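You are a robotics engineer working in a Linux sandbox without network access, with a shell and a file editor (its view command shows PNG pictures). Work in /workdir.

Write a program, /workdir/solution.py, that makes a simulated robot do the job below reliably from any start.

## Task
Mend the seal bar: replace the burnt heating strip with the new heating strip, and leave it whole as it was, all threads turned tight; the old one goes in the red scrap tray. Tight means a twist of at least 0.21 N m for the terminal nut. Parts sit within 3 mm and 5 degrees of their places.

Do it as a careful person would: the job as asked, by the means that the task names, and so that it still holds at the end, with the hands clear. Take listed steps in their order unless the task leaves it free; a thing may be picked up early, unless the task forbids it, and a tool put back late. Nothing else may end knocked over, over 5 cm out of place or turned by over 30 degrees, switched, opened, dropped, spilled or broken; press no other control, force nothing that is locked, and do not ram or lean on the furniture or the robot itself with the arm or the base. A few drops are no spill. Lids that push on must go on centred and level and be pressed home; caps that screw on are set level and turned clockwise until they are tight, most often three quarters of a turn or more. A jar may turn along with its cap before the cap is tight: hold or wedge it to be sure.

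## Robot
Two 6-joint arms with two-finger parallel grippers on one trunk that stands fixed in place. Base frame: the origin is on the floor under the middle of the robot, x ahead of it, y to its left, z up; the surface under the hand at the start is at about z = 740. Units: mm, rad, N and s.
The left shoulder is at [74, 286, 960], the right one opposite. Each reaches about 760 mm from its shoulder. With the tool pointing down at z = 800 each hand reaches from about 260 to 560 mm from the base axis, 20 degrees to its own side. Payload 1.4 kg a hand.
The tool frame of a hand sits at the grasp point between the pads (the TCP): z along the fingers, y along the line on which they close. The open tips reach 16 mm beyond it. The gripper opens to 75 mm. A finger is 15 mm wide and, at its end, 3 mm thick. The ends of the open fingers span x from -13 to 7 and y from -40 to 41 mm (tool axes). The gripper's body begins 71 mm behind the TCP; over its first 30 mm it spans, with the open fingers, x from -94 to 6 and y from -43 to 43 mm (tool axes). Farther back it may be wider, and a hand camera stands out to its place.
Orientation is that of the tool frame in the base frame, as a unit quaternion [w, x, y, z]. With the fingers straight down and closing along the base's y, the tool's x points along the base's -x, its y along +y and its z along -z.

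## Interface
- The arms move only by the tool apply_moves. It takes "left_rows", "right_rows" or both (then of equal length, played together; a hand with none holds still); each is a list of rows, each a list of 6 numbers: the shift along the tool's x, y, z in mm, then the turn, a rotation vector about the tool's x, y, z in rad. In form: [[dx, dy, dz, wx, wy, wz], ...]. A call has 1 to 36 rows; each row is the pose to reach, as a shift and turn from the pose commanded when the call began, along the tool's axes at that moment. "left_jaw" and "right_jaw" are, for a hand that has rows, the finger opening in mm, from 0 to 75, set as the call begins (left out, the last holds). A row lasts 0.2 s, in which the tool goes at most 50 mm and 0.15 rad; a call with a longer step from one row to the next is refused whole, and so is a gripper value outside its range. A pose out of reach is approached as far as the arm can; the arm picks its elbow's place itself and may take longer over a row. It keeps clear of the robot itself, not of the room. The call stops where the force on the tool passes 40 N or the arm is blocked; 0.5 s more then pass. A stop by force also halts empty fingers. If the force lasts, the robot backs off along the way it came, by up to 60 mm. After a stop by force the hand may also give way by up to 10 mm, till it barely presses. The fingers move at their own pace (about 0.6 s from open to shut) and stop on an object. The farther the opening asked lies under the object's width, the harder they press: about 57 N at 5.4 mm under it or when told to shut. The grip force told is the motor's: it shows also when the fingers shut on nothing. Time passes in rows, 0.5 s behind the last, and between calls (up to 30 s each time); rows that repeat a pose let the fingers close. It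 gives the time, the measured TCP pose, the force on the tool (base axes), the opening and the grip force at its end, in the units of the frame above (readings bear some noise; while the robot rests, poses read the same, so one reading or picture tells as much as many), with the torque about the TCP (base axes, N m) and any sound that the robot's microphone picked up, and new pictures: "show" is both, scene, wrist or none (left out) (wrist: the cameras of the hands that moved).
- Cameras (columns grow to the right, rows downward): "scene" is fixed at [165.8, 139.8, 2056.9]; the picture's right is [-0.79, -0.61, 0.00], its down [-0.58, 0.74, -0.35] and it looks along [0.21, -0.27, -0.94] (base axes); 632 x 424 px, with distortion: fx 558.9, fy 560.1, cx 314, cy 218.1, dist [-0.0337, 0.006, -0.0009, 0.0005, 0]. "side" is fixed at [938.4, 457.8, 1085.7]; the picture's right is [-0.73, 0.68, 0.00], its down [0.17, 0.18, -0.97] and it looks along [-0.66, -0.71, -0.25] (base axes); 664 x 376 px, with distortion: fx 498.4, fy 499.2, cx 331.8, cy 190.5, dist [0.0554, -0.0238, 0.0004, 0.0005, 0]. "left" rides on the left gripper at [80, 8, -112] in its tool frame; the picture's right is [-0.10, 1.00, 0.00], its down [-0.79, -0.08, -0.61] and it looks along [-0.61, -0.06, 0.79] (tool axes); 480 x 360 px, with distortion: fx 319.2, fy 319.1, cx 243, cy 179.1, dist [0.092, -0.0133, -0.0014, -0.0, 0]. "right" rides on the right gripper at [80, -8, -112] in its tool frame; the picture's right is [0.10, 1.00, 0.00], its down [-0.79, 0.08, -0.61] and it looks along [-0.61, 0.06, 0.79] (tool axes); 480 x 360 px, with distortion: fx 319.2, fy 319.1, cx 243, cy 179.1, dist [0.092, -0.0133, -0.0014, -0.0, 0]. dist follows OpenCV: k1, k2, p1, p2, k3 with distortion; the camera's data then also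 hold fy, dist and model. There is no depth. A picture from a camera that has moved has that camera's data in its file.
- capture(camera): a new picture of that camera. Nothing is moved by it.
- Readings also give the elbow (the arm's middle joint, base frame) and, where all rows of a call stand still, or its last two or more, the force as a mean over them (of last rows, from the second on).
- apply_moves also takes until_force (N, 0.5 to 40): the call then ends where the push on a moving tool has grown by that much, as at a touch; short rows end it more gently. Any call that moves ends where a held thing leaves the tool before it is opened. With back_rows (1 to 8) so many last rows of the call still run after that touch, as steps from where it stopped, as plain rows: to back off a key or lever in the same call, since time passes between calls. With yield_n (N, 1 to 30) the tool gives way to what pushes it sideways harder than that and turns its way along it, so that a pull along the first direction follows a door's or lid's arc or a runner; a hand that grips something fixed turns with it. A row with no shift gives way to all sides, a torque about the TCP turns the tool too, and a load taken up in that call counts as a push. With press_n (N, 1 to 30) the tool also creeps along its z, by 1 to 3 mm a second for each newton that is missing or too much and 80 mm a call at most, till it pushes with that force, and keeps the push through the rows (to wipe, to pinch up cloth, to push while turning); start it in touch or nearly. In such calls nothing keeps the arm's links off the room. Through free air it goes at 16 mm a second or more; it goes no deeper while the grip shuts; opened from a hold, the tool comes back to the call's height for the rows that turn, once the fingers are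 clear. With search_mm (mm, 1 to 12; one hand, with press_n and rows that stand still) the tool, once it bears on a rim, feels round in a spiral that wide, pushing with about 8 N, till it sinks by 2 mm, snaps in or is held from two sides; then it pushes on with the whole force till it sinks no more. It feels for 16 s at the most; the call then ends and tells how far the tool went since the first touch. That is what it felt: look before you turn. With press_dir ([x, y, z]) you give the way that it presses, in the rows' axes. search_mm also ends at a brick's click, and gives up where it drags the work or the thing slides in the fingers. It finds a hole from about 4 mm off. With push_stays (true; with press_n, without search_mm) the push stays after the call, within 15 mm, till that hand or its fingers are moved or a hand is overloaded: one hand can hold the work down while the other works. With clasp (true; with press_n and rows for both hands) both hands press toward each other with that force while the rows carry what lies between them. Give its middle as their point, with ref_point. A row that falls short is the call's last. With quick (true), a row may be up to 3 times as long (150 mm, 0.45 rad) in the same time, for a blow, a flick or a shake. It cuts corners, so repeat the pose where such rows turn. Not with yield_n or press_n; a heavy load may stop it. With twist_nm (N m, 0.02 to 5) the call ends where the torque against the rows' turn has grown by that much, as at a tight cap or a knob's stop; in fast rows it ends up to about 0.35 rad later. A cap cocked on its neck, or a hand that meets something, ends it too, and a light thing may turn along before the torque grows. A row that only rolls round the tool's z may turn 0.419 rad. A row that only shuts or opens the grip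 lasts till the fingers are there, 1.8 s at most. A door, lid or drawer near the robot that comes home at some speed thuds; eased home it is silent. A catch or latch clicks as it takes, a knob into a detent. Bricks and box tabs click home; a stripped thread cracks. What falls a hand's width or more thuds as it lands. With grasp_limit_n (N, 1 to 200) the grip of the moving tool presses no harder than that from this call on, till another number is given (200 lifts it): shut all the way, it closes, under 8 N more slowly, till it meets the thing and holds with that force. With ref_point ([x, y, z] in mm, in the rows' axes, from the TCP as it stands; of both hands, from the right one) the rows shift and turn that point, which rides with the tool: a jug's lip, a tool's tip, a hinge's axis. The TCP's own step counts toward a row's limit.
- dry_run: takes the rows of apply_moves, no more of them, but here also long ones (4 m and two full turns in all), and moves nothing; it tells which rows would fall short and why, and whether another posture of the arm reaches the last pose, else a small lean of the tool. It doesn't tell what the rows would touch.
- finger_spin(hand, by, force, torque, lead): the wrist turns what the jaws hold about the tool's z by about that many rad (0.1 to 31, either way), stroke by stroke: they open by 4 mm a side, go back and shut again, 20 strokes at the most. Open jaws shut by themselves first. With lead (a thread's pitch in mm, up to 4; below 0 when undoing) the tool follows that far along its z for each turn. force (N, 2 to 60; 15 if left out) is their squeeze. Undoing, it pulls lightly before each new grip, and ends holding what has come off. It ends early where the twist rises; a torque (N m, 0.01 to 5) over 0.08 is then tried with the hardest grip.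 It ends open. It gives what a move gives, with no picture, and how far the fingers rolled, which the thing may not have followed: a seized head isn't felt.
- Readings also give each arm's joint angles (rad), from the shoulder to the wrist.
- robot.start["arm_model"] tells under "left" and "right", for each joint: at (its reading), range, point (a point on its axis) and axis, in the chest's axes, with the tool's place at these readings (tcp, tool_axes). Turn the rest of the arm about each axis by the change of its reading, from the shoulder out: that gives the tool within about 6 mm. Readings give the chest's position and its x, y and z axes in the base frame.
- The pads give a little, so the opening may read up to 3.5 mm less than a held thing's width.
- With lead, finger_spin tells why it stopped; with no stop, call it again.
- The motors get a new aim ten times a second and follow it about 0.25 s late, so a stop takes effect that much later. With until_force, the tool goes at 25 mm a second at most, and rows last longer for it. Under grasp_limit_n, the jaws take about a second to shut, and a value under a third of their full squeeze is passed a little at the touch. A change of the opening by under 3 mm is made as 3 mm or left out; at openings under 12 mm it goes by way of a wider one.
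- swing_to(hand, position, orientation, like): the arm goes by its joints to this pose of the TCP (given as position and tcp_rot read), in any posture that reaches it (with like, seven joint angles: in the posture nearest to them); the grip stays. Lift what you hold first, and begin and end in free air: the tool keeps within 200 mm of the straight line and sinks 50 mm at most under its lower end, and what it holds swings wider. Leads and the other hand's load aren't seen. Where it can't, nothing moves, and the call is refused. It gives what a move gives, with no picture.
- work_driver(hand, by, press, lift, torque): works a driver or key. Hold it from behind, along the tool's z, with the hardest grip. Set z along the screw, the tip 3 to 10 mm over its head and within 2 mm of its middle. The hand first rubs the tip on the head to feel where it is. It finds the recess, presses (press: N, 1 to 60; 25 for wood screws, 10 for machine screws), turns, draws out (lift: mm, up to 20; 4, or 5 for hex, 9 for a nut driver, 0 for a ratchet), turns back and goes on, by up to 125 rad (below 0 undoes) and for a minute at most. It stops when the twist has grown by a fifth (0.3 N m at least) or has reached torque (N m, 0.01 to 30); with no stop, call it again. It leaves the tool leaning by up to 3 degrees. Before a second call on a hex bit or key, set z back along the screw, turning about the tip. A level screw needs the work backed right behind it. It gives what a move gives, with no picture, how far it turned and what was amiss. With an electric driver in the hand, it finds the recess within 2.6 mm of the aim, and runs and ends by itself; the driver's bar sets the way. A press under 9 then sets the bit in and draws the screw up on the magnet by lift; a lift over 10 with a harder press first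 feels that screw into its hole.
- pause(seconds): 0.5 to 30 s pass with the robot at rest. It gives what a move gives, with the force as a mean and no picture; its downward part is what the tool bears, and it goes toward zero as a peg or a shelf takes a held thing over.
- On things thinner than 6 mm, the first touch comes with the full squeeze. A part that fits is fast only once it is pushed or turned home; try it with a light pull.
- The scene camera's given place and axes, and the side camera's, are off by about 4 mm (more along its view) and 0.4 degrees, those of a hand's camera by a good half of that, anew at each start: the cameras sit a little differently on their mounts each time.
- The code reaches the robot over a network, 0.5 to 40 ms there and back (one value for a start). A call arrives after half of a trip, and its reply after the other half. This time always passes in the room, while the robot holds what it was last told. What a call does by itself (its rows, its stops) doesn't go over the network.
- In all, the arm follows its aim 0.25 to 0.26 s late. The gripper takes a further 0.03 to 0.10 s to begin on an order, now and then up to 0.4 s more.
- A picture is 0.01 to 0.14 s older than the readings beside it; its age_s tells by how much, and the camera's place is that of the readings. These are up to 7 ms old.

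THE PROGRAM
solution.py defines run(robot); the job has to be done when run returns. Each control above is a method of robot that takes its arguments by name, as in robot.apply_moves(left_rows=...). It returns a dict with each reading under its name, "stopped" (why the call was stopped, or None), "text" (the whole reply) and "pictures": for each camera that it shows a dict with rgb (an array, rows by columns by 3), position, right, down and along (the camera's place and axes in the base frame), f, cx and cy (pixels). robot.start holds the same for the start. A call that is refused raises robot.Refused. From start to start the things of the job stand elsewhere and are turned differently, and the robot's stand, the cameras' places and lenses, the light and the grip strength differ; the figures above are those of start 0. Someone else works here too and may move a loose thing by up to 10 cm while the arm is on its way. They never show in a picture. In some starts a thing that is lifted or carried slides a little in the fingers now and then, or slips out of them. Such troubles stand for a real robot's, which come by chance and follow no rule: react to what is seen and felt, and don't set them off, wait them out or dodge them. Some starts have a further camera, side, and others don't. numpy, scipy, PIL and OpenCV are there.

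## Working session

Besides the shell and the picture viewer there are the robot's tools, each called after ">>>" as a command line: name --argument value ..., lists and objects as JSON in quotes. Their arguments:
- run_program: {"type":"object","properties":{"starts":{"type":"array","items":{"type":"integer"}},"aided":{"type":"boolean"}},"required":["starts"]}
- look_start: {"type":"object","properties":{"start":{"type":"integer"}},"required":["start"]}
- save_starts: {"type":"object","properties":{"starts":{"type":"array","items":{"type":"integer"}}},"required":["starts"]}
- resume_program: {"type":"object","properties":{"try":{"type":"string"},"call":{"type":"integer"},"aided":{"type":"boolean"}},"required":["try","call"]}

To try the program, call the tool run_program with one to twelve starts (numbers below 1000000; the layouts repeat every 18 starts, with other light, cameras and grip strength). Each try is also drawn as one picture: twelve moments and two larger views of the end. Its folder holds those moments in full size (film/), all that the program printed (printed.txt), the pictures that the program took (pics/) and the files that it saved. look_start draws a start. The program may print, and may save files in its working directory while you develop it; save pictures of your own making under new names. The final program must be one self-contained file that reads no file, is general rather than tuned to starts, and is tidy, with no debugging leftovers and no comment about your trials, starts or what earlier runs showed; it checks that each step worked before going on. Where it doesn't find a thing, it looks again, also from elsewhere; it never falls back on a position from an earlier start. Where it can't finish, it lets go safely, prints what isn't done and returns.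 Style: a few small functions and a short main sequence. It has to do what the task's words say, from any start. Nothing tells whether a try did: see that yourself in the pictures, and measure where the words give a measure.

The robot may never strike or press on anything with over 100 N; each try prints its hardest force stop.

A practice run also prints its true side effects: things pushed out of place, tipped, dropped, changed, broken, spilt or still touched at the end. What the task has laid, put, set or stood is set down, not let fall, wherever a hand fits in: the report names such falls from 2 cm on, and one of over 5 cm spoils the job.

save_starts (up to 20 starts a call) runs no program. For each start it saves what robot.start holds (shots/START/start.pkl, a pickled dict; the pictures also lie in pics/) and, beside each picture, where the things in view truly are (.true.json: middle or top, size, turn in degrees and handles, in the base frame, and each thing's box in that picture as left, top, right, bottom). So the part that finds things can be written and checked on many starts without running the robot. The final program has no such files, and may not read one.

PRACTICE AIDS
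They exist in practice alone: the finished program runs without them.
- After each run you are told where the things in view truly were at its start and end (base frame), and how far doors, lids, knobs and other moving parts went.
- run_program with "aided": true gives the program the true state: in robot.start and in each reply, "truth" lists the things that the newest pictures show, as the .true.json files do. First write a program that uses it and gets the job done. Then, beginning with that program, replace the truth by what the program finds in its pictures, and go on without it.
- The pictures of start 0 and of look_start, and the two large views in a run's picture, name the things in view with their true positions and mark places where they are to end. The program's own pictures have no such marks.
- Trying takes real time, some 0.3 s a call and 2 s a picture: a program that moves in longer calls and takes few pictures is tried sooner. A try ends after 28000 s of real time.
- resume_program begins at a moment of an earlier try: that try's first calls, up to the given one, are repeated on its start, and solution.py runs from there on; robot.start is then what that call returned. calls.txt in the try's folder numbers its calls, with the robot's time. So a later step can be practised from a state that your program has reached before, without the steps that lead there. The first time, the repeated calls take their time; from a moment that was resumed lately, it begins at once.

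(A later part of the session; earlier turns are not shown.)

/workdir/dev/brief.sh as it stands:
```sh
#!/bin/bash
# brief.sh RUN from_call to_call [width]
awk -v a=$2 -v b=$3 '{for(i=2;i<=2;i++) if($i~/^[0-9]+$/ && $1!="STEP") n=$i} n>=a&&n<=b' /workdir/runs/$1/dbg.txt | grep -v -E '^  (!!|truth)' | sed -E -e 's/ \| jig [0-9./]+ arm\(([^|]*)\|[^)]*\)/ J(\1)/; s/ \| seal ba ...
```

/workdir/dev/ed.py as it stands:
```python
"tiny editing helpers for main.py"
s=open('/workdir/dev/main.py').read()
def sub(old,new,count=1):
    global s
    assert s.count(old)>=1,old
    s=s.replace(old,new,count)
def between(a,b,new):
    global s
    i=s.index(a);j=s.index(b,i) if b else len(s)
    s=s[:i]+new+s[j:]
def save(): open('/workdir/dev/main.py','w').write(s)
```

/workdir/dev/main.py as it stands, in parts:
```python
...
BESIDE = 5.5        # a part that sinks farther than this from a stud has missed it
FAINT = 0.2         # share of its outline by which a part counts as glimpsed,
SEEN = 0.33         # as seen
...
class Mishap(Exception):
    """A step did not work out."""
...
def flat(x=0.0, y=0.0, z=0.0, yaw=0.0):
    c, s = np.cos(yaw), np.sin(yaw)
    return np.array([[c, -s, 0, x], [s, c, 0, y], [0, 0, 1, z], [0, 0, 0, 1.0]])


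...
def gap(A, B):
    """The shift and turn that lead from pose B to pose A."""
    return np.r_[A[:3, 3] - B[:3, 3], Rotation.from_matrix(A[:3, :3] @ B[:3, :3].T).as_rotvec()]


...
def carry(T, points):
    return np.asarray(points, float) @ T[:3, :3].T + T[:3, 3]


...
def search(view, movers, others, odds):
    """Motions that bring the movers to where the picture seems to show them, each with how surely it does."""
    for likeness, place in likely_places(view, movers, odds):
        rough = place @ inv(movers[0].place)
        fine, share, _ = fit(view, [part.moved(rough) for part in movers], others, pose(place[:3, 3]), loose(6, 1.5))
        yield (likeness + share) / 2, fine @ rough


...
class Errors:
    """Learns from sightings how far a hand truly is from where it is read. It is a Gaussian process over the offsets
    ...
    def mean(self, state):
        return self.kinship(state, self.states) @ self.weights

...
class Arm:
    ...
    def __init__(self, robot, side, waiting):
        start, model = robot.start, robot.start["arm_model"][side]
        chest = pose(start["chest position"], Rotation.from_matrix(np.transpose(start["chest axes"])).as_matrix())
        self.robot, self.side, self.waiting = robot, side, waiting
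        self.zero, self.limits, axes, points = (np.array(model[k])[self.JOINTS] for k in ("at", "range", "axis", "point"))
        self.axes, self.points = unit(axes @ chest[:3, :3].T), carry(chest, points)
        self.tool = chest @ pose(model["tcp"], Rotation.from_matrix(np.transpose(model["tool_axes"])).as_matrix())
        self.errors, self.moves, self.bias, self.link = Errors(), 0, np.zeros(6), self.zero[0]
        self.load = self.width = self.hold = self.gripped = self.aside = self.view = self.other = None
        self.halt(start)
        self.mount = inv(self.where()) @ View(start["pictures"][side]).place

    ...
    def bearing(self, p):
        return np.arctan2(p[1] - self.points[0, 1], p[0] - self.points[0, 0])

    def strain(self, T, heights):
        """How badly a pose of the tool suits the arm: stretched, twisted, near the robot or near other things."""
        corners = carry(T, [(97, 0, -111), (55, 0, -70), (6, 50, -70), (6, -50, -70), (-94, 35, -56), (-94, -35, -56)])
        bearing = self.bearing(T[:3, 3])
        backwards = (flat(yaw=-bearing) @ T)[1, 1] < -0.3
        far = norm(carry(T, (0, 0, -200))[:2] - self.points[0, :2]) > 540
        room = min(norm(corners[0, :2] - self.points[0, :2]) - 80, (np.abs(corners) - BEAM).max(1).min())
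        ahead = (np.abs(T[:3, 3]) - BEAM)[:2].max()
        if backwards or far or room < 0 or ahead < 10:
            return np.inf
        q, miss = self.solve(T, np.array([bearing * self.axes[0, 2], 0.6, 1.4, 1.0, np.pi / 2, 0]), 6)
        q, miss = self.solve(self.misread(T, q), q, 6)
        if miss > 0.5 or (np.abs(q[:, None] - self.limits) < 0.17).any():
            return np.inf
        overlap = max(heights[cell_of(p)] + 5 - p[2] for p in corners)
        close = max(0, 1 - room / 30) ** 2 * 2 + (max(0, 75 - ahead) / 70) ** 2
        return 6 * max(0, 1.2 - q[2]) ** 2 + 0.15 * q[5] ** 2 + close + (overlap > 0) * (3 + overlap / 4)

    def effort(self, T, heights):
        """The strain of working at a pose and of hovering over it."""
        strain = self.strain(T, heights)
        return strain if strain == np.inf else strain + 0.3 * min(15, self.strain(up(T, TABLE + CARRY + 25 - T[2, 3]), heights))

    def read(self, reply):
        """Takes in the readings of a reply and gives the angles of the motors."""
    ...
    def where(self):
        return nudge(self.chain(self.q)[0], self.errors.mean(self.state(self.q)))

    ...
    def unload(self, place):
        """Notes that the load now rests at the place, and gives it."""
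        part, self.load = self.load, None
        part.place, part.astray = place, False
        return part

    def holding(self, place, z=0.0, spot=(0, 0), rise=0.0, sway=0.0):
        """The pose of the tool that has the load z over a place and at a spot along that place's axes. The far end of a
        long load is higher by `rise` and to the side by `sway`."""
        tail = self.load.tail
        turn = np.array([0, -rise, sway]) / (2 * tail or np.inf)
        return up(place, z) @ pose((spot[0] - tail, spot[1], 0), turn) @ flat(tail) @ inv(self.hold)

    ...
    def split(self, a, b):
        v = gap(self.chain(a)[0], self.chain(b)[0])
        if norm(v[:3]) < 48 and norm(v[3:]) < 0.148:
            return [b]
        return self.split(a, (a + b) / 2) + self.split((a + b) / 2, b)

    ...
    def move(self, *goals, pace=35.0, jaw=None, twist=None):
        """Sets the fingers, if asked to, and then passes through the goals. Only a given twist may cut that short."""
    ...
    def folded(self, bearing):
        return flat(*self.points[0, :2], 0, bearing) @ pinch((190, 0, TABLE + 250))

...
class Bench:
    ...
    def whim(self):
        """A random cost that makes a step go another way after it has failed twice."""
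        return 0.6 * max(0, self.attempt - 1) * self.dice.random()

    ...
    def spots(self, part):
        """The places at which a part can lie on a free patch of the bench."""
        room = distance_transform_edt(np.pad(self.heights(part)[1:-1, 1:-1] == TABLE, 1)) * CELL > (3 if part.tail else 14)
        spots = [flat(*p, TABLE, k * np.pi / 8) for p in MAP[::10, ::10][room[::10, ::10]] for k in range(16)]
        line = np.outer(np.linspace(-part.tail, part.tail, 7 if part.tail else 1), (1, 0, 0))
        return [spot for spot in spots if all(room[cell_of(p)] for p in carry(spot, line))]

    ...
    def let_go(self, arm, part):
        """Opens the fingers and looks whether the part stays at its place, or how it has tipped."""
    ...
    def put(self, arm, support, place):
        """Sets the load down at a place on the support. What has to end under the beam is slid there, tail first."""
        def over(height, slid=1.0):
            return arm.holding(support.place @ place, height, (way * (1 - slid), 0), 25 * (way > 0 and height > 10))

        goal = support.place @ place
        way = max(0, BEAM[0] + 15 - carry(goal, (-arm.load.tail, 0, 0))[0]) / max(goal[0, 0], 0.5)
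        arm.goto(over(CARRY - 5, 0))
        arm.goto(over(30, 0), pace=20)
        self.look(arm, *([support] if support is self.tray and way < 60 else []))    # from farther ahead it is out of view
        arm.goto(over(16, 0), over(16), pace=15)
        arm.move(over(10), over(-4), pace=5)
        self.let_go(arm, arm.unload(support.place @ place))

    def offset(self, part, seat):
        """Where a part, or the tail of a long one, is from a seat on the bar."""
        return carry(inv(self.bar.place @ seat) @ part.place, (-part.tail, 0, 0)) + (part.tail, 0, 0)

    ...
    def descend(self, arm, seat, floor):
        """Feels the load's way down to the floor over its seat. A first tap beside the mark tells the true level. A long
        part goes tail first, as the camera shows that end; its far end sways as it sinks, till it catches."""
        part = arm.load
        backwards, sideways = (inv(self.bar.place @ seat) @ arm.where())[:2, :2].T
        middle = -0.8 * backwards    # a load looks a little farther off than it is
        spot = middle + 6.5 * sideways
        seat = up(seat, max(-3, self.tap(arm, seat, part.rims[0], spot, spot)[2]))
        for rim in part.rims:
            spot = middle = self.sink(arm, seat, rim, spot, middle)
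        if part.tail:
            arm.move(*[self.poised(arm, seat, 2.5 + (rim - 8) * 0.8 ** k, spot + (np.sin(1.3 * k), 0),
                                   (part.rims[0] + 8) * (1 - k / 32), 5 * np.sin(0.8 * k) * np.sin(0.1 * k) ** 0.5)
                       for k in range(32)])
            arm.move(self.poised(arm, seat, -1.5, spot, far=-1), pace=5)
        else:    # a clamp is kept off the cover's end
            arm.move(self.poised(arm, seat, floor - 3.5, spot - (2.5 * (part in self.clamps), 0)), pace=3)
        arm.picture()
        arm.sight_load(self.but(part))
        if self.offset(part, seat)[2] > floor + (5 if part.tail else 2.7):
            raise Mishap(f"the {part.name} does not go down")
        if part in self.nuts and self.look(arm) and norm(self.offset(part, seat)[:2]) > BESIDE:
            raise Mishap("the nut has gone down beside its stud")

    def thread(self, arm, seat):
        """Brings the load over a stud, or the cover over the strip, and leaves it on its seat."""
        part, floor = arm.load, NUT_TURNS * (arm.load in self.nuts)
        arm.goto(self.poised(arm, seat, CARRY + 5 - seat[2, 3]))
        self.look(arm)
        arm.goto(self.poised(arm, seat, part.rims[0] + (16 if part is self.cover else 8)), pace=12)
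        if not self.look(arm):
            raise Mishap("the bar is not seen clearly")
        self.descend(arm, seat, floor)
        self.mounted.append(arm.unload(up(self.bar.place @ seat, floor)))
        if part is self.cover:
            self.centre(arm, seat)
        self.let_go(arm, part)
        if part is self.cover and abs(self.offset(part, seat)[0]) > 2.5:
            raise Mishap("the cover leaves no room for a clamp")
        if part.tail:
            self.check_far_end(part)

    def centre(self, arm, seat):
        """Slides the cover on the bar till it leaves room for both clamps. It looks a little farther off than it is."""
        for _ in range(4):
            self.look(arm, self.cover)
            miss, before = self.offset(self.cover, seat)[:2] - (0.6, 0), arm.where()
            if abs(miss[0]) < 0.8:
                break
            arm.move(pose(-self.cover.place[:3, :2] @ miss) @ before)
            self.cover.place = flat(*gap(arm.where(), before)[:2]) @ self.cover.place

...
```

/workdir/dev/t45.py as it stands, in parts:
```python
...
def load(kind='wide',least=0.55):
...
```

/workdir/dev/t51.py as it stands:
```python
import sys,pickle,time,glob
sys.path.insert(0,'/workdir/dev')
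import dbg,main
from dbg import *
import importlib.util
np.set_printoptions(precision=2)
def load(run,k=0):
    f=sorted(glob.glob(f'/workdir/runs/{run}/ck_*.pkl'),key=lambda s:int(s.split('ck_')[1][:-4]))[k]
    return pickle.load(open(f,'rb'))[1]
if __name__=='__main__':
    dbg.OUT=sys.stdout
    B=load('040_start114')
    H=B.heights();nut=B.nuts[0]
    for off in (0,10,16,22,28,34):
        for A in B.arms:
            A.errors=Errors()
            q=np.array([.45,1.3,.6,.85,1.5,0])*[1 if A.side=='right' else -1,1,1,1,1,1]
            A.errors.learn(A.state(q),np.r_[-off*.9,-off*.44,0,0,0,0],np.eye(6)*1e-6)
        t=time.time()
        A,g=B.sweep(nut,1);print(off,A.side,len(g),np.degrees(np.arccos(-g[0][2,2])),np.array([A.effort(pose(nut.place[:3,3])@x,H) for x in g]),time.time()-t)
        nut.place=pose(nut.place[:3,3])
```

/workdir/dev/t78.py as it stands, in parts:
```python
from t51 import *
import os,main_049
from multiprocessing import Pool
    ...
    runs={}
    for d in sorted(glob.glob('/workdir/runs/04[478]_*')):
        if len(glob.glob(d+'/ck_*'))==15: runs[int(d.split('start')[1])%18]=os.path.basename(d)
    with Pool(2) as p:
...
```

```bash
cd /workdir; dev/brief.sh 052_start422 255 345 210 | cut -c1-210; grep "truth" runs/052_start422/dbg.txt | tail -8 | sed -E "s/.*('non-stick'[^)]*\)).*/\1/"
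```

```text
 look 256 J(0.2 -1.4 -0.3)| cover 0.54 1.1 -0.8 0.0 -0.0°
 at [ 0.7 -0.2 0. ] [144.7 -0.2 0. ]
 look 259 J(0.4 -0.4 0.2)| cover 0.72 -0.9 -1.8 0.0 -0.0°
 at [-1.2 -0.8 0. ] [142.8 -0.9 0. ]
 look 262 J(1.6 -1.6 0.8)
 far end 0.78 [-1.7 -0.1 -0.1]
STEP 9 put a clamp back n=262 t=0
 plan 0.3s cost 17.5 right lean 30 grip [ 7.6 -0. 15.7] to [552.9 42.6 780. ] -135
 plan 0.3s cost 1.6 right lean 45 grip [ 9.9 -0. 14.9] to [552.9 42.6 780. ] -135
 plan 0.2s cost 0.5 right lean 0 grip [ 3.2 -0. 16.7] to [ 360. -460. 740.] 135
 plan 0.2s cost 0.5 right lean 0 grip [ 3.2 -0. 16.7] to [ 360. -460. 740.] 135
 look 264 | end clamp 0.64 0.7 4.5 0.0 1.0°
 look 266 | end clamp 0.59 -1.0 -1.0 0.0 -0.1°
 move 267 r (1.1 -0.5 2.5|-0.0 -0.3 -0) F [-0.1 0. 3.6] M -0.01 jaw 41.9
 move 268 r F [ 0.9 -0.6 3.6] M 0.01 jaw 25.4
 move 269 r (0.0 -0.6 -1.6|-0.1 -0.1 -0) F [-0.4 1. -1.2] M -0.05 jaw 25.4
 look 270 | load 0.71(-1.0 0.3 -0.1|0.0 0.0 0.1)
 look 273 | load 0.68(-1.0 0.3 -0.0|0.0 0.0 0.1)
 move 275 r (0.3 -0.1 3.8|-0.1 -0.2 -0) F [-0.9 0.3 3.9] M 0.01 jaw 25.4
 look 278 | end clamp 0.61 -1.6 -1.6 0.0 -0.7°
 plan 0.1s cost 2.1 right lean 38 grip [ 8.8 -0. 15.3] to [552.9 42.6 780. ] -135
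 look 281 | end clamp 0.87 1.5 -1.2 0.0 0.1°
 look 283 | end clamp 0.64 -0.6 0.2 0.0 -0.0°
 move 284 r (-0.6 -0.3 2.6|-0.1 0.1 0) F [-1.9 1.1 8.4] M -0.01 jaw 42.3
 move 285 r F [-0.8 0.2 2.7] M 0.00 jaw 25.4
 move 286 r (0.5 0.5 -0.2|0.1 -0.5 -0) F [-1.3 0.3 -1.6] M 0.01 jaw 25.4
 look 287 | load 0.88(-0.6 0.2 -0.3|-0.0 0.0 0.1)
 look 289 J(-0.5 0.7 0.2)| load 0.72(-0.8 0.2 -0.3|0.0 -0.1 0.1) at [160. 1.9 94.1]
 look 291 J(0.2 -0.3 0.1)| load 0.71(-0.7 0.2 -0.4|0.0 -0.2 0.1) at [157.6 0.2 68.8]
 at [-4.8 -5.3 -1.1] 
 at [-1.7 -0.6 -7.6] 
 at [-3.2 1.2 0. ] 
 at [-3.3 1.4 -0.1] 
 at [-1.7 -0.5 -7. ] 
 move 297 r (0.1 0.2 3.8|0.1 -0.1 0.1) F [-1.7 -2.1 3.3] M -0.04 jaw 25.4
 held 298 | load 0.72(-0.5 0.2 -0.2|0.0 -0.4 0.1)
 at [-3.2 -1.3 0. ] 
 look 301 J(-0.1 -0.5 -0.8)| end clamp 0.81 0.6 0.7 0.0 0.0°
STEP 10 put a clamp back n=301 t=0
 plan 0.1s cost 0.5 right lean 0 grip [ 0.8 0. 16.7] to [ 328.5 -180.2 780. ] 45
 plan 0.1s cost 0.5 right lean 0 grip [ 0.8 0. 16.7] to [ 328.5 -180.2 780. ] 45
 look 304 J(-0.6 1.4 -0.1)| end clamp 0.58 -0.3 -0.4 0.0 -0.4°
 look 306 J(-0.0 0.6 0.1)| end clamp 0.72 0.6 0.6 0.0 0.2°
 move 307 r (-0.4 0.3 0.7|0.2 -0.1 0.2) F [ 0. -0.2 4.2] M -0.01 jaw 42.5
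 move 308 r F [-1.7 -0.7 2.9] M 0.01 jaw 25.2
 move 309 r (0.9 -0.7 -0.4|-0.1 -0.2 0.1) F [-1. -0.2 -2.2] M 0.01 jaw 25.2
 look 310 J(0.3 -1.0 -0)| load 0.63/0.69(-0.4 0.2 0.5|0.0 0.1 0.1)
 look 312 J(0.3 0.2 0.3)| load 0.59/0.68(-0.5 0.2 0.5|0.0 0.2 0.1) at [-155.9 1.7 94.8]
 look 314 J(-0.3 -0.4 -0.2)| load 0.59/0.64(-0.4 0.1 0.5|0.0 0.2 0.1) at [-158.9 -0.9 71.5]
 at [ 1.7 7. -1.6] 
 at [ 2.1 -1.4 0. ] 
 at [ 1.4 0.9 -7.5] 
 at [ 1.1 0.8 -6.7] 
 move 319 r (3.1 1.6 6.2|0.3 -0.2 -0.1) F [0.3 0.8 6.9] M 0.01 jaw 25.2
 held 320 | load 0.62/0.64(-0.3 0.1 0.5|0.0 0.2 0.1)
 at [ 0.9 -0.5 2.7] 
 MISHAP 320 the end clamp does not go down descend<thread<transfer<refit<persist
 look 324 J(-0.1 0.2 -0.1)| load 0.49/0.75(-1.3 0.3 4.8|-0.0 -1.7 0.2)
 move 326 r (-0.4 -0.2 1.4|-0.1 -0.2 -0) F [-0.4 0.8 3.7] M 0.00 jaw 25.2
 look 329 J(0.0 0.1 0)| end clamp 0.62 -1.7 -0.7 0.0 -0.0°
 plan 0.2s cost 0.5 right lean 0 grip [ 0.8 0. 16.7] to [ 328.8 -180.1 780. ] 45
 plan 0.2s cost 0.5 right lean 0 grip [ 0.8 0. 16.7] to [ 328.8 -180.1 780. ] 45
 look 332 J(-0.1 -0.5 -0.2)| end clamp 0.56 -0.2 0.3 0.0 -0.3°
 look 334 J(-0.1 0.2 0) | end clamp 0.74 0.3 -0.1 0.0 0.3°
 move 335 r (0.2 0.1 0.7|-0.1 0.2 0.1) F [-1.1 -0.4 3.6] M -0.04 jaw 42.1
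 move 336 r F [ 0.2 -1.2 2.3] M -0.01 jaw 25.4
 move 337 r (1.2 0.3 0.5|0.2 -0.0 0.1) F [-0.4 0. -2.2] M -0.01 jaw 25.4
 look 338 J(0.2 -0.3 0.1)| load 0.72(-0.2 0.2 0.6|0.0 0.1 0.1)
 look 340 J(0.1 0.3 0.1)| load 0.58/0.67(-0.4 0.3 0.5|0.0 0.2 0.1) at [-154.8 2.5 94. ]
 look 342 J(-0.4 0.7 -0.2)| load 0.56/0.63(0.0 0.2 0.6|0.1 0.2 -0) at [-159.8 -0.1 72.8]
 at [ 0.8 6.7 -1.9] 
 at [ 1.8 -1.6 0.5] 
 at [ 0.6 -0.2 -0.5] 
 at [ 2.7 -2.1 -0.2] 
 at [ 4. -0.3 -0.2] 
 at [-0.1 -0.6 -0.1] 
 at [ 3.5 -2.2 -0.2] 
 at [ 0.9 2.2 -6.8] 
 at [ 1.1 1.4 -0.2] 
 at [ 1.3 1.9 -0.5] 
 at [ 2.3 -0.2 -0.2] 
 at [ 1.3 2.2 -0.2] 
 at [ 0.7 0.6 -0.4] 
 at [ 1.8 1.7 -6.3] 
'non-stick', [507.0, -196.0, 762.0], -135.0, 0)
'non-stick', [438.0, -67.0, 775.0], -135.0, 0)
'non-stick', [438.0, -67.0, 775.0], -135.0, 0)
'non-stick', [438.0, -67.0, 775.0], -135.0, 0)
'non-stick', [438.0, -68.0, 775.0], -135.0, 0)
'non-stick', [439.0, -67.0, 775.0], -135.0, 0)
'non-stick', [439.0, -67.0, 775.0], -135.0, 0)
'non-stick', [438.0, -67.0, 775.0], -135.0, 0)
```

```bash
cd /workdir; cat dev/t70.py; cat dev/t71.py; python - <<'X'
import pickle,numpy as np
L=pickle.load(open('runs/052_start422/log.pkl','rb'))
for e in L[:6]:
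    if 'truth' in e['r']:
        for t in e['r']['truth']: print(t)
        break
X
```

```text
from t51 import *
for d in sorted(sum((glob.glob('/workdir/runs/%s_*'%a) for a in sys.argv[1:]),[])):
    log=pickle.load(open(d+'/log.pkl','rb'));seen={}
    for l in log:
        for t in l['r'].get('truth',[]) if l['r'].get('pictures') else []:
            if 'centre' not in t: continue
            if t['name']=='seal bar': bar=flat(*t['centre'],np.radians(t['yaw']))
            if t['name'] in ('new heating strip','non-stick cover','end clamp','terminal nut') and 'bar' in dir():
                p=carry(inv(bar),t['centre']);seen[t['name'][-5:],int(np.sign(round(p[0]/100)))]=t
    o=[]
    for (n,e),t in sorted(seen.items()):
        p=carry(inv(bar),t['centre'])-{'clamp':(e*150.5,0,12),'l nut':(e*158,0,27),'strip':(0,0,3),'cover':(0,0,0)}[n]
        if norm(p)<15: o.append('%s %4.1f %4.1f %2.0f%s'%(n[-3:],*p,'!' if norm(p)>2.2 else ' '))
    print('%-14s'%d[14:],'|'.join(o))
from t51 import *
import re
for d in sorted(sum((glob.glob('/workdir/runs/%s_*'%a) for a in sys.argv[1:]),[])):
    txt=open(d+'/dbg.txt').read();st={int(k):int(n) for k,n in re.findall(r'STEP (\d+) .* n=(\d+)',txt)}
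    log=pickle.load(open(d+'/log.pkl','rb'));o=[];lastv=None
    for l in log:
        ts={t['name']:t for t in l['r'].get('truth',[]) if 'centre' in t} if l['r'].get('pictures') else {}
        if 'seal bar' in ts and 'non-stick cover' in ts and l['n']>st[8]:
            t=ts['seal bar'];p=carry(inv(flat(*t['centre'],np.radians(t['yaw']))),ts['non-stick cover']['centre'])
            v='%.1f,%.1f'%tuple(p[:2].round(1)+0)
            if abs(p[2])<1 and v!=lastv: o.append('%d(s%d):%s'%(l['n'],max(k for k in st if st[k]<l['n']),v));lastv=v
    blk=txt.split('STEP 8')[1].split('STEP 9')[0];ats=re.findall(r'    at \[([^\]]*)\]',blk)[3:]
    print(d[23:],' '.join(o),'   SEEN',' '.join(','.join(a.split()[:2]) for a in ats))
{'name': 'new heating strip', 'centre': [470.0, -163.0, 756.0], 'size': [338.0, 22.0, 4.0], 'yaw': -134.0, 'tilt': 0, 'foot_top_z': [754.0, 758.0]}
{'name': 'non-stick cover', 'centre': [439.0, -64.0, 775.0], 'size': [288.0, 22.0, 16.0], 'yaw': -135.0, 'tilt': 0, 'foot_top_z': [767.0, 783.0]}
{'name': 'end clamp', 'centre': [546.0, 42.0, 787.0], 'size': [39.0, 26.0, 14.0], 'yaw': -135.0, 'tilt': 0, 'foot_top_z': [780.0, 794.0]}
{'name': 'end clamp', 'centre': [333.0, -171.0, 787.0], 'size': [39.0, 26.0, 14.0], 'yaw': 45.0, 'tilt': 0, 'foot_top_z': [780.0, 794.0]}
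{'name': 'terminal nut', 'centre': [551.0, 47.0, 802.0], 'size': [28.0, 28.0, 16.0], 'yaw': -135.0, 'tilt': 0, 'foot_top_z': [794.0, 810.0]}
{'name': 'terminal nut', 'centre': [327.0, -176.0, 802.0], 'size': [28.0, 28.0, 16.0], 'yaw': -135.0, 'tilt': 0, 'foot_top_z': [794.0, 810.0]}
{'name': 'scrap', 'top': [409.0, 74.0, 744.0], 'size': [374.0, 79.0], 'yaw': -138.0}
{'name': 'red scrap tray', 'centre': [409.0, 74.0, 752.0], 'size': [380.0, 85.0, 25.0], 'yaw': -138.0, 'tilt': 0, 'foot_top_z': [740.0, 765.0]}
{'name': 'seal bar', 'centre': [439.0, -64.0, 775.0], 'size': [350.0, 32.0, 61.0], 'yaw': -135.0, 'tilt': 0, 'foot_top_z': [744.0, 805.0]}
{'name': 'strip rest', 'centre': [488.0, -181.0, 747.0], 'size': [236.0, 100.0, 14.0], 'yaw': -134.0, 'tilt': 0, 'foot_top_z': [740.0, 754.0]}
{'name': 'figure six type block', 'centre': [81.0, -361.0, 761.0], 'size': [15.0, 26.0, 33.0], 'yaw': -135.0, 'tilt': 0, 'foot_top_z': [744.0, 777.0]}
{'name': 'figure eight type block', 'centre': [128.0, -408.0, 761.0], 'size': [15.0, 26.0, 33.0], 'yaw': -135.0, 'tilt': 0, 'foot_top_z': [744.0, 777.0]}
{'name': 'dash type block', 'centre': [35.0, -315.0, 761.0], 'size': [15.0, 26.0, 33.0], 'yaw': -135.0, 'tilt': 0, 'foot_top_z': [744.0, 777.0]}
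{'name': 'figure seven type block', 'centre': [175.0, -455.0, 761.0], 'size': [15.0, 26.0, 33.0], 'yaw': -135.0, 'tilt': 0, 'foot_top_z': [744.0, 777.0]}
{'name': 'type tray', 'centre': [87.0, -402.0, 746.0], 'size': [125.0, 290.0, 12.0], 'yaw': -135.0, 'tilt': 0, 'foot_top_z': [740.0, 752.0]}
{'name': 'figure two type block', 'centre': [93.0, -443.0, 761.0], 'size': [15.0, 26.0, 33.0], 'yaw': -135.0, 'tilt': 0, 'foot_top_z': [744.0, 777.0]}
```

```bash
cd /workdir/dev; python t70.py 052; python t71.py 052; ls ../runs/*/log.pkl | wc -l;  ls ../runs/04[4-8]*/log.pkl
```

```text
052_start415   amp -0.8  1.4  0 |amp  0.8 -0.0  0 |ver -0.7  0.7  0 |nut  0.3  0.7  0 |nut -0.3 -0.7  0 |rip  0.0  0.0  0 
052_start419   amp  0.5  0.0  0 |ver -1.0 -1.0  0 |ver -1.0  1.0  0 |rip  0.0  0.0  0 
052_start420   amp -0.8  1.4  0 |amp  0.1 -0.7  0 |ver -1.4  0.0  0 |nut  0.3  0.7  0 |nut -0.3 -0.7  0 |rip  0.0 -0.0  0 
052_start422   amp  0.6  1.4  0 |amp  0.1  0.7  0 |ver  2.8  1.4  0!|nut -0.4  1.4  0 |nut  0.4 -0.0  0 |rip  0.0  1.4  0 
052_start424   amp -0.5  1.0  0 |amp  1.5  0.0  0 |ver  1.0  0.0  0 |nut  0.0  0.0  0 |nut  0.0  0.0  0 |rip  1.0  0.0  0 
052_start425   amp -0.1  0.7  0 |amp -0.6  0.0  0 |ver -0.7  0.7  0 |nut -0.4  0.0  0 |nut -0.3 -0.7  0 |rip  0.0  0.0  0 
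052_start426   amp -1.5  1.0  0 |amp  0.5 -1.0  0 |ver  0.0  0.0  0 |ver  0.0  0.0  0 |nut  0.0  0.0  0 |nut  0.0  0.0  0 |rip -1.0  0.0  0 
052_start428   amp -0.8  1.4  0 |amp  0.8 -1.4  0 |ver -0.7  0.7  0 |nut -0.4  0.0  0 |nut -0.3 -0.7  0 |rip -0.7  0.7  0 
052_start429   amp  0.6  0.0  0 |amp -0.6 -0.0  0 |ver  0.7  0.7  0 |nut -0.4  0.0  0 |nut -0.3 -0.7  0 |rip  0.0  0.0  0 
052_start437   amp -1.5  1.0  0 |amp  0.5  0.0  0 |ver  0.0  0.0  0 |ver  0.0  1.0  0 |nut -0.0  0.0  0 |nut  0.0  0.0  0 |rip  0.0  1.0  0 
415 269(s8):-2.1,0.7 280(s8):-1.4,0.0 406(s12):-0.7,0.7    SEEN 2.4,-0.8 2.5,-0.8 1.9,-0.3 1.6,0. 1.6,-0.2
419 262(s8):-1.0,1.0    SEEN 1.2,-1.1 1.6,-1.1
420 282(s8):-0.7,0.7 302(s9):0.0,0.0 326(s10):-0.7,0.7 361(s11):-0.7,-0.7 520(s14):-1.4,0.0    SEEN 2.4,-1. 2.2,-0.9 2.,-0.6 1.6,-0.4 1.4,-0.5
422 259(s8):3.5,0.7 324(s10):2.8,0.0 378(s11):2.8,1.4 439(s12):2.1,2.1 459(s13):2.8,1.4    SEEN 8.9,-1.1 0.7,-0.2 -1.2,-0.8
424 262(s8):1.0,1.0 344(s11):1.0,0.0 397(s12):0.0,0.0 470(s14):1.0,0.0    SEEN -0.4,1.2 -0.3,1.1 0.1,1.1 1.2,0.3
425 274(s8):-2.1,-0.7 282(s8):-0.7,-0.7 419(s12):-0.7,0.7 522(s14):-1.4,0.0 555(s14):-0.7,0.7    SEEN 2.,-0.4 1.4,-0.3 1.4,-0.2 1.3,-0.5
426 262(s8):0.0,0.0    SEEN 0.9,-0.4 0.8,-0.4
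428 248(s8):-1.4,1.4 259(s8):0.0,0.0 379(s12):-0.7,0.7    SEEN 1.9,-1.2 1.9,0.5 2.,0.4 1.5,-0.5 0.8,-0.3
429 254(s8):-4.9,0.7 259(s8):0.0,0.0 311(s10):1.4,0.0 395(s12):0.7,0.7 410(s12):1.4,0.0 446(s12):0.7,0.7    SEEN 6.2,-1.3 2.2,-0. 0.9,-1.3 0.9,-1.5
437 256(s8):3.0,1.0 259(s8):2.0,1.0 264(s8):0.0,0.0 289(s8):1.0,1.0 486(s14):0.0,1.0    SEEN -2.3,-0.9 -1.6,-0.5 0.4,-0. 2.6,0.5 -0.7,6.1 -2.8,0.8 0.4,-1.2 1.8,-0.3 1.3,-0.9 1.5,-1.2
87ls: cannot access '../runs/04[4-8]*/log.pkl': No such file or directory
```

```bash
cd /workdir/dev; grep -n "far end" -B8 -A3 dbg.py | head -40; cat > t79.py <<'X'
import re,glob,ast,numpy as np
rows=[]
for d in sorted(glob.glob('/workdir/runs/04[4-9]_*')+glob.glob('/workdir/runs/05*')):
    try: txt=open(d+'/dbg.txt').read()
    except: continue
    if 'STEP 9' not in txt or 'STEP 0' not in txt: continue
    def truth(k):
        b=txt.split('STEP %d '%k)[1];return ast.literal_eval(re.search(r'truth (\[.*\])',b).group(1))
    t0=[t for t in truth(0) if t[0].startswith('non')]
    t8=[t for t in truth(8) if t[0].startswith('non')];s8=[t for t in truth(8) if t[0].startswith('new')]
    if not t0 or not t8: continue
    blk=txt.split('STEP 8')[1].split('STEP 9')[0]
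    yaw=np.radians(float(re.findall(r'plan .* (-?\d+)\n',blk)[-1]))
    ax=np.array([np.cos(yaw),np.sin(yaw),0])
    tr=ax@(np.array(t8[0][1])-t0[0][1]);st=ax@(np.array(s8[0][1])-t0[0][1])
    ats=[float(a.split()[0]) for a in re.findall(r'    at \[([^\]]*)\]',blk)]
    far=re.findall(r'far end ([\d.]+) \[([^\]]*)\]',blk)[-1]
    f=float(far[1].split()[0])
    rows.append((tr,st,ats[-2],ats[-1],f));print('%-16s L%2d truth %4.1f strip %4.1f held %4.1f near %4.1f far %4.1f (%s) %s'%(d[14:],int(d.split('start')[1])%18,*rows[-1],far[0],re.findall(r'(left|right) lean (-?\d+)',blk)[-1]))
r=np.array(rows)
for n,v in (('held',r[:,2]),('near',r[:,3]),('far',r[:,4]),('far+near',r[:,4]+r[:,3]),('mean',r[:,3]+r[:,4]/2)): print(n,(v-r[:,0]).mean().round(2),(v-r[:,0]).std().round(2))
print(r[:,0].mean(),r[:,0].std())
X
python t79.py
```

```text
79-    finally:
80-        last['line']+=' | load '+'/'.join('%.2f'%f[1] for f in last['fits'][n:])+six(gap(inv(F)@A.hold@inv(H)@F,np.eye(4)))
81-        if alone: say('  held',R.n,last['line']);last['line']=None;cv2.imwrite(f'ov_{R.n:03d}.jpg',overlay(A.view,[A.load],A.hand()))
82-@patch(Bench,'check_far_end')
83-def _(old,B,part):
84-    try: return old(B,part)
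85-    finally:
86-        fs=[f for f in FITS[-2:] if f['movers'][0][0]==part.name]
87:        say('  far end',' | '.join('%.2f %s'%(f['result'][1],carry(inv(part.place)@f['result'][0]@part.place,(part.tail,0,0))-(part.tail,0,0)) for f in fs))
88-@patch(Arm,'picture')
89-def _(old,A):
90-    m=A.mount;old(A);last['view']=v=A.view
044_start140     L14 truth -0.7 strip -0.7 held  0.7 near  0.6 far  0.7 (0.75) ('right', '0')
044_start141     L15 truth -1.4 strip  0.7 held -0.5 near -1.3 far -0.2 (0.75) ('right', '0')
044_start142     L16 truth  0.7 strip  1.4 held  0.1 near  0.4 far -0.8 (0.68) ('right', '0')
044_start143     L17 truth  1.4 strip  1.4 held  0.7 near  1.0 far -0.7 (0.92) ('right', '0')
044_start144     L 0 truth -2.1 strip  0.0 held -1.1 near -0.6 far -1.2 (0.65) ('right', '0')
044_start145     L 1 truth -2.1 strip -0.7 held -0.8 near -0.9 far -1.5 (0.83) ('right', '0')
044_start147     L 3 truth  0.0 strip  1.4 held -0.3 near -0.2 far -0.2 (0.86) ('right', '0')
044_start149     L 5 truth -1.0 strip  0.0 held  0.7 near  1.4 far  0.5 (0.72) ('right', '30')
044_start150     L 6 truth -0.0 strip -0.0 held  0.5 near  0.7 far  0.3 (0.80) ('right', '0')
044_start154     L10 truth  1.0 strip  0.0 held  0.5 near  2.2 far -0.0 (0.79) ('left', '12')
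044_start156     L12 truth -1.0 strip -1.0 held -0.3 near -0.0 far -1.3 (0.86) ('right', '0')
044_start157     L13 truth -0.7 strip  0.0 held  0.2 near -0.2 far  0.2 (0.95) ('right', '0')
047_start10110   L12 truth -1.0 strip  0.0 held  0.0 near  0.6 far -1.8 (0.88) ('right', '38')
047_start11211   L15 truth  0.7 strip  0.7 held  0.3 near  0.5 far -0.2 (0.76) ('right', '0')
047_start1201    L13 truth -0.7 strip  0.7 held -0.2 near -0.3 far  1.9 (0.82) ('right', '0')
047_start12312   L 0 truth  0.0 strip -0.7 held  0.6 near  0.9 far  1.3 (0.81) ('right', '0')
047_start2302    L16 truth  0.7 strip  1.4 held  0.6 near  0.7 far -0.8 (0.73) ('right', '0')
047_start3403    L 1 truth -0.7 strip -0.7 held  0.1 near  0.2 far  0.6 (0.86) ('right', '0')
047_start4504    L 4 truth -0.7 strip -0.7 held  0.2 near  0.3 far -1.5 (0.85) ('right', '0')
047_start5605    L 7 truth -0.7 strip  0.0 held -0.7 near -0.9 far -1.0 (0.86) ('right', '0')
047_start6706    L10 truth  1.0 strip  1.0 held  0.2 near  1.3 far -0.6 (0.69) ('left', '12')
047_start7807    L13 truth  0.7 strip  0.7 held  0.8 near  0.7 far  0.0 (0.86) ('right', '0')
047_start8908    L16 truth  0.7 strip  1.4 held  0.4 near -0.0 far -0.8 (0.87) ('right', '0')
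047_start9009    L 9 truth  0.0 strip  0.7 held  0.5 near  0.4 far -0.6 (0.79) ('right', '0')
048_start20003   L 5 truth -1.0 strip  0.0 held  1.2 near  1.4 far  0.2 (0.74) ('right', '30')
048_start20004   L 6 truth -0.7 strip -0.7 held  0.2 near  0.3 far  0.8 (0.83) ('right', '0')
048_start20006   L 8 truth -2.1 strip -0.7 held -0.7 near  0.4 far  0.7 (0.61) ('right', '38')
048_start20009   L11 truth -0.0 strip -0.0 held  0.6 near  0.6 far  1.0 (0.83) ('right', '0')
048_start20012   L14 truth  0.0 strip -0.7 held  0.9 near  1.3 far  0.9 (0.79) ('right', '0')
048_start22      L 4 truth  0.0 strip  0.7 held  0.4 near  0.3 far -0.9 (0.88) ('right', '0')
048_start31014   L 0 truth -0.0 strip  0.7 held  0.8 near  0.2 far -0.7 (0.68) ('right', '0')
048_start40      L 4 truth  1.4 strip  0.7 held  0.9 near  1.0 far -0.8 (0.94) ('right', '0')
048_start42015   L 3 truth  0.7 strip  0.0 held  1.0 near  1.5 far  1.3 (0.74) ('right', '12')
048_start53016   L 6 truth  0.0 strip -0.7 held  1.2 near  1.5 far -0.2 (0.86) ('right', '30')
048_start64017   L 9 truth  0.0 strip  0.7 held -0.6 near -0.2 far -0.4 (0.81) ('right', '12')
052_start415     L 1 truth  0.7 strip  0.0 held  1.6 near  1.6 far  0.6 (0.86) ('right', '0')
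052_start419     L 5 truth  0.0 strip -1.0 held  1.2 near  1.6 far  0.5 (0.88) ('right', '30')
052_start420     L 6 truth  0.0 strip -0.7 held  1.6 near  1.4 far  0.8 (0.79) ('right', '0')
052_start422     L 8 truth -2.8 strip  0.7 held  0.7 near -1.2 far -1.7 (0.78) ('right', '38')
052_start424     L10 truth  1.0 strip  1.0 held  0.1 near  1.2 far -0.5 (0.67) ('left', '12')
052_start425     L11 truth  0.7 strip  0.0 held  1.4 near  1.3 far  0.7 (0.66) ('right', '0')
052_start426     L12 truth  0.0 strip -0.0 held  0.9 near  0.8 far -1.2 (0.87) ('right', '30')
052_start428     L14 truth  0.0 strip  0.0 held  1.5 near  0.8 far  0.9 (0.60) ('right', '0')
052_start429     L15 truth  0.7 strip  0.7 held  0.9 near  0.9 far  0.6 (0.86) ('right', '0')
052_start437     L 5 truth -1.0 strip  0.0 held  1.3 near  1.5 far  0.2 (0.65) ('right', '22')
held 0.64 0.89
near 0.76 0.81
far 0.08 1.19
far+near 0.65 1.31
mean 0.7 1.0
-0.1866813352918941 0.9651056799826216
```

```bash
cd /workdir/dev; cp main.py main_052.py; cat > e1.py <<'X'
from ed import *
sub("""        self.errors, self.moves, self.bias, self.link = Errors(), 0, np.zeros(6), self.zero[0]
""","""        self.errors, self.moves, self.bias, self.link = Errors(), 0, np.zeros(6), self.zero[0]
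        self.berth = self.folded(waiting)[:2, 3]
""")
sub('''        """How badly a pose of the tool suits the arm: stretched, twisted, near the robot or near other things."""''',
'''        """How badly a pose of the tool suits the arm: stretched, twisted, or near the robot, its idle hand or things."""''')
sub("""        bearing = self.bearing(T[:3, 3])
        backwards = (flat(yaw=-bearing) @ T)[1, 1] < -0.3
        far = norm(carry(T, (0, 0, -200))[:2] - self.points[0, :2]) > 540
""","""        bearing, wrist = self.bearing(T[:3, 3]), carry(T, (0, 0, -200))[:2]
        backwards = (flat(yaw=-bearing) @ T)[1, 1] < -0.3
        far = norm(wrist - self.points[0, :2]) > 540 or norm([wrist, T[:2, 3]] - self.other.berth, axis=1).min() < 180
""")
sub("""        arm.move(over(10), over(-4), pace=5)
        self.let_go(arm, arm.unload(support.place @ place))
""","""        arm.move(over(10), over(-4), pace=3)
        if norm(gap(arm.where(), over(0))[:3]) > 25:
            part, heights = arm.load, self.heights(arm.load)
            spot = min(self.spots(part), key=lambda T: arm.effort(arm.holding(T), heights) + self.whim(), default=part.lay)
            part.refuge = self.top, spot
            raise Mishap(f"the {part.name} has not got to its place")
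        self.let_go(arm, arm.unload(support.place @ place))
""")
sub("""        if part is self.cover and abs(self.offset(part, seat)[0]) > 2.5:
            raise Mishap("the cover leaves no room for a clamp")
""","""        if part is self.cover and abs(self.offset(part, seat)[0] - ALOOF) > 1.5 + 0.2 * self.attempt:
            raise Mishap("the cover is not midway between the studs")
""")
sub('''        """Slides the cover on the bar till it leaves room for both clamps. It looks a little farther off than it is."""''',
'''        """Slides the cover on the bar till it leaves room for both clamps."""''')
sub("self.offset(self.cover, seat)[:2] - (0.6, 0)","self.offset(self.cover, seat)[:2] - (ALOOF, 0)")
sub("""        middle = -0.8 * backwards    # a load looks a little farther off than it is
""","""        middle = -ALOOF * backwards
""")
sub("""FAINT = 0.2 ""","""ALOOF = 0.75        # a part between the fingers looks so much farther off than it is
FAINT = 0.2 """)
save()
X
python e1.py; sed -i 's/main_049/main_052/g' t78.py; timeout 550 python t78.py
```

```text
 0 r38/19 r0/19 r30:1.2 r0:0.7 r30:1.4 r12:1.3 r0:9.6 r12:0.5 r0:0.5 r0:4.1 r30:1.5 r12:0.8 r30:1.4 r0:0.6
 3 r22/19 r0/19 r30:0.9 r0:1.3 r30:1.4 r0:1.3 r12:7.1 r0:0.7 r0:1.1 r12:1.8 r30:0.6 r0:1.8 r30:0.6 r0:1.7
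 4 r22/19 r0/19 r22:0.5 r0:1.1 r30:0.9 r0:0.9 r0:6.0 r0:1.2 r0:0.7 r0:0.4 r30:0.7 r0:1.7 r22:0.5 r0:1.6
 6 r45/11 r0/19 r45:1.3 r0:0.4 r45:1.5 r0:0.6 r22:5.7 r12:9.1 r0:0.5 r22:0.7 r45:3.3 r0:0.4 r45:3.3 r0:0.2
 7 r22/19 r0/19 r22:1.1 r0:0.8 r22:1.3 r0:1.2 r12:5.8 r0:0.8 r0:0.3 r0:0.3 r22:1.0 r0:1.4 r22:0.9 r0:1.4
 9 r12/19 r0/19 r12:0.7 r0:0.6 r12:0.8 r0:1.0 r12:10.6 r0:0.8 r0:0.5 r12:5.3 r12:0.6 r0:1.6 r12:0.6 r0:1.5
13 r38/17 r0/19 r30:1.0 r0:0.5 r30:1.3 r0:0.9 r22:5.7 r0:0.5 r0:0.4 r0:0.4 r30:1.8 r0:0.6 r30:1.4 r0:0.5
15 r45/15 r0/19 r38:0.9 r0:0.2 r38:1.0 r0:0.4 r22:6.2 r12:0.7 r12:1.1 r0:0.9 r38:2.3 r0:0.4 r38:2.2 r0:0.3
16 r12/19 r0/19 r12:1.1 r0:1.3 r30:1.2 r0:1.6 r0:6.3 r0:0.3 r0:0.9 r0:0.7 r30:0.6 r0:2.0 r12:0.6 r0:1.5
17 r22/19 r0/19 r22:1.0 r0:0.7 r22:1.2 r0:0.8 r0:5.9 r0:0.4 r0:0.5 r0:0.4 r22:1.0 r0:1.6 r22:0.9 r0:1.5
```

```bash
cd /workdir/dev; sed -i "s#/workdir/runs/04\[478\]_\*#/workdir/runs/052_*#; s/==15: runs/>=9: runs/" t78.py; timeout 550 python t78.py
```

```text
 1 l38/18 r0/19 l30:1.3 r0:0.7 r38:1.6 r0:0.8 r22:5.9 r0:0.2 r0:0.6 r0:0.7 r38:2.0 r0:0.4 l30:1.5 r0:0.6
 5 r0/19 l0/19 r0:0.2 l12:0.8 r12:0.4 l0:1.2 r30:5.9 l12:1.8 r12:0.5 r30:0.8 r12:0.3 l0:1.5 r0:0.1 l12:1.1
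 6 r45/10 r0/19 r45:1.6 r0:0.6 r45:2.1 r0:0.9 r22:5.8 r12:9.1 r0:0.5 r0:0.6 r45:3.1 r0:0.3 r45:3.2 r0:0.2
 8 l45/17 r0/19 r38:1.6 r0:0.8 r38:1.6 r0:0.9 r38:5.8 r12:0.4 r0:0.2 r38:0.8 r38:2.0 r0:0.4 r45:2.0 r0:0.5
10 r0/19 l0/19 r0:0.3 l0:0.2 r0:0.7 l0:0.5 l22:6.0 l12:0.4 l0:0.6 l12:0.9 r0:0.5 l0:0.3 r0:0.2 l0:0.1
11 l45/19 r0/19 l30:1.0 r0:0.7 r45:1.9 r0:1.1 r12:9.2 r0:2.0 r0:0.3 r0:3.8 r45:2.0 r0:0.5 l30:1.5 r0:0.4
12 r12/19 l12/19 r12:0.2 l12:1.1 r0:0.8 l0:2.0 r30:9.3 l38:5.0 l12:8.7 r30:4.2 r0:0.6 l0:1.5 r12:0.3 l12:0.6
14 l45/19 r0/19 r38:1.1 r0:0.5 r38:1.2 r0:0.8 r22:5.9 r0:0.6 r0:0.7 r0:0.7 r38:1.7 r0:0.4 r38:1.8 r0:0.3
15 r45/15 r0/19 r38:0.9 r0:0.2 r38:1.0 r0:0.5 r0:6.4 r12:0.7 r12:1.1 r0:0.9 r38:2.3 r0:0.4 r38:2.2 r0:0.3
```

```bash
cd /workdir/dev; timeout 570 python t68.py 052
```

```text
052_start415 l30:1.3 r0:0.7 r38:1.6 r0:0.8 r22:5.9 r0:0.6 r0:0.7
  lamp [ 360. -430.]  158 000r0r00r00r0r0r0r0 
  lamp [ 300. -250.]   23 0010001000r19 (226 -210 19)r-14:18.2
   nut [540. 200.]   23 09000 (491 254 14)l22:11.8
   nut [ 360. -490.]  -45 00000 
052_start419 r0:0.2 l30:1.0 r0:0.4 l30:1.9 r30:5.9 r12:0.5 r30:0.8
  lamp [ 420. -160.]   23 000000r00000r0r 
  lamp [480. -70.]  135 00r2r6r9r59999r9r1 (536 -82 133)l38:16.4>l0:1.8 (536 -112 140)l38:18.7>l0:1.8 (524 -152 144)l45:32.3>l0:1.8 (506 -115 153)l38:26.5>l0:1.8 (459 -125 129)l30:8.2 (543 -67 130)l30:21.1 (544 -19 128)l30:14.3 (468 -151 131)l30:15.5 (535 -129 152)l45:38.8>l0:1.8 (542 -70 121)l38:29.2>l0:1.8
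   nut [ 420. -100.]   23 00000 
   nut [ 360. -130.]  -45 00000 
052_start420 r45:1.7 r0:0.6 r45:2.1 r0:0.9 r22:5.8 r0:0.5 r0:0.6
  lamp [ 570. -340.]  180 0900900r0090r0 (656 -324 -177)r38:17.2 (645 -308 -159)r38:17.2 (652 -327 -155)r45:17.3
  lamp [ 300. -220.]   45 0670r074r0r1r390 (282 -273 37)r0:8.0 (226 -180 42)rx-30:13.7>r0:0.3 (221 -268 57)r-30:10.0>r0:0.6 (273 -159 49)r12:9.5
   nut [ 450. -430.]  -23 000r00 
   nut [ 360. -340.]    0 00700 
052_start422 r45:1.6 r0:0.8 r38:1.6 r0:0.9 r38:5.8 r0:0.2 r38:0.8
  lamp [ 360. -460.]  158 000r00r000r0r000r 
  lamp [ 300. -280.]   23 011101000r011r (226 -240 19)rx-30:10.3>r0:0.5
   nut [ 360. -340.]  -23 00000 
   nut [ 330. -400.]  -23 00100 
052_start424 r0:0.3 l0:0.2 r0:0.7 l0:0.5 l22:6.0 l0:0.6 l12:0.9
  lamp [ 480. -250.]    0 000000000003 
  lamp [330. 170.]  -23 000000r4r0001r0 
   nut [ 420. -280.]    0 00000 
   nut [390. 200.]  -23 00000 
052_start425 l30:1.1 r0:0.7 r45:1.9 r0:1.1 r12:9.2 r0:0.3 r0:3.8
  lamp [ 360. -340.]  158 000r00r00r0r0003 
  lamp [ 330. -430.]  -45 00006030r0600 
   nut [480. 110.]   23 00040 
   nut [ 330. -280.]   23 00000 
052_start426 r12:0.2 l12:1.1 r0:0.8 l0:2.0 r30:9.3 l12:8.7 r30:4.2
  lamp [ 480. -340.]    0 000r00000r0000 
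  lamp [420. 170.]  -23 007777777777 (439 220 -2)l0:9.1 (412 219 -14)l0:9.1 (455 229 -33)l0:9.1 (466 208 -34)l0:9.1 (359 173 -43)l0:9.1 (330 165 -34)l0:9.1 (446 234 -37)l0:9.1 (321 173 -34)l0:9.1 (355 192 -23)l0:9.1 (462 214 -18)l0:9.0
   nut [ 480. -280.]    0 00000 
   nut [510. 200.]  -23 04000 
052_start428 r38:1.1 r0:0.5 r38:1.2 r0:0.8 r22:5.9 r0:0.7 r0:0.7
  lamp [ 450. -250.]  180 000000r000000r 
  lamp [ 330. -370.]  -23 00r000000000r0r 
   nut [ 390. -250.]   45 00000 
   nut [ 360. -310.]    0 00000 
052_start429 r38:0.9 r0:0.2 r38:1.0 r0:0.5 r0:6.4 r12:1.1 r0:0.9
  lamp [ 390. -400.]  158 0000001000r00 
  lamp [ 360. -460.]  -23 000000000000 
   nut [ 510. -250.]   45 00001 
   nut [ 420. -340.]    0 00000 
052_start437 r0:0.2 l12:0.8 r12:0.4 l0:1.2 r30:5.9 r12:0.5 r30:0.8
  lamp [ 450. -130.]   23 000000000000 
  lamp [450. 380.]   45 000r000r0r0r0r000 
   nut [ 390. -130.]   23 00000 
   nut [450. 320.]    0 07000 (376 359 -2)l0:8.5
```

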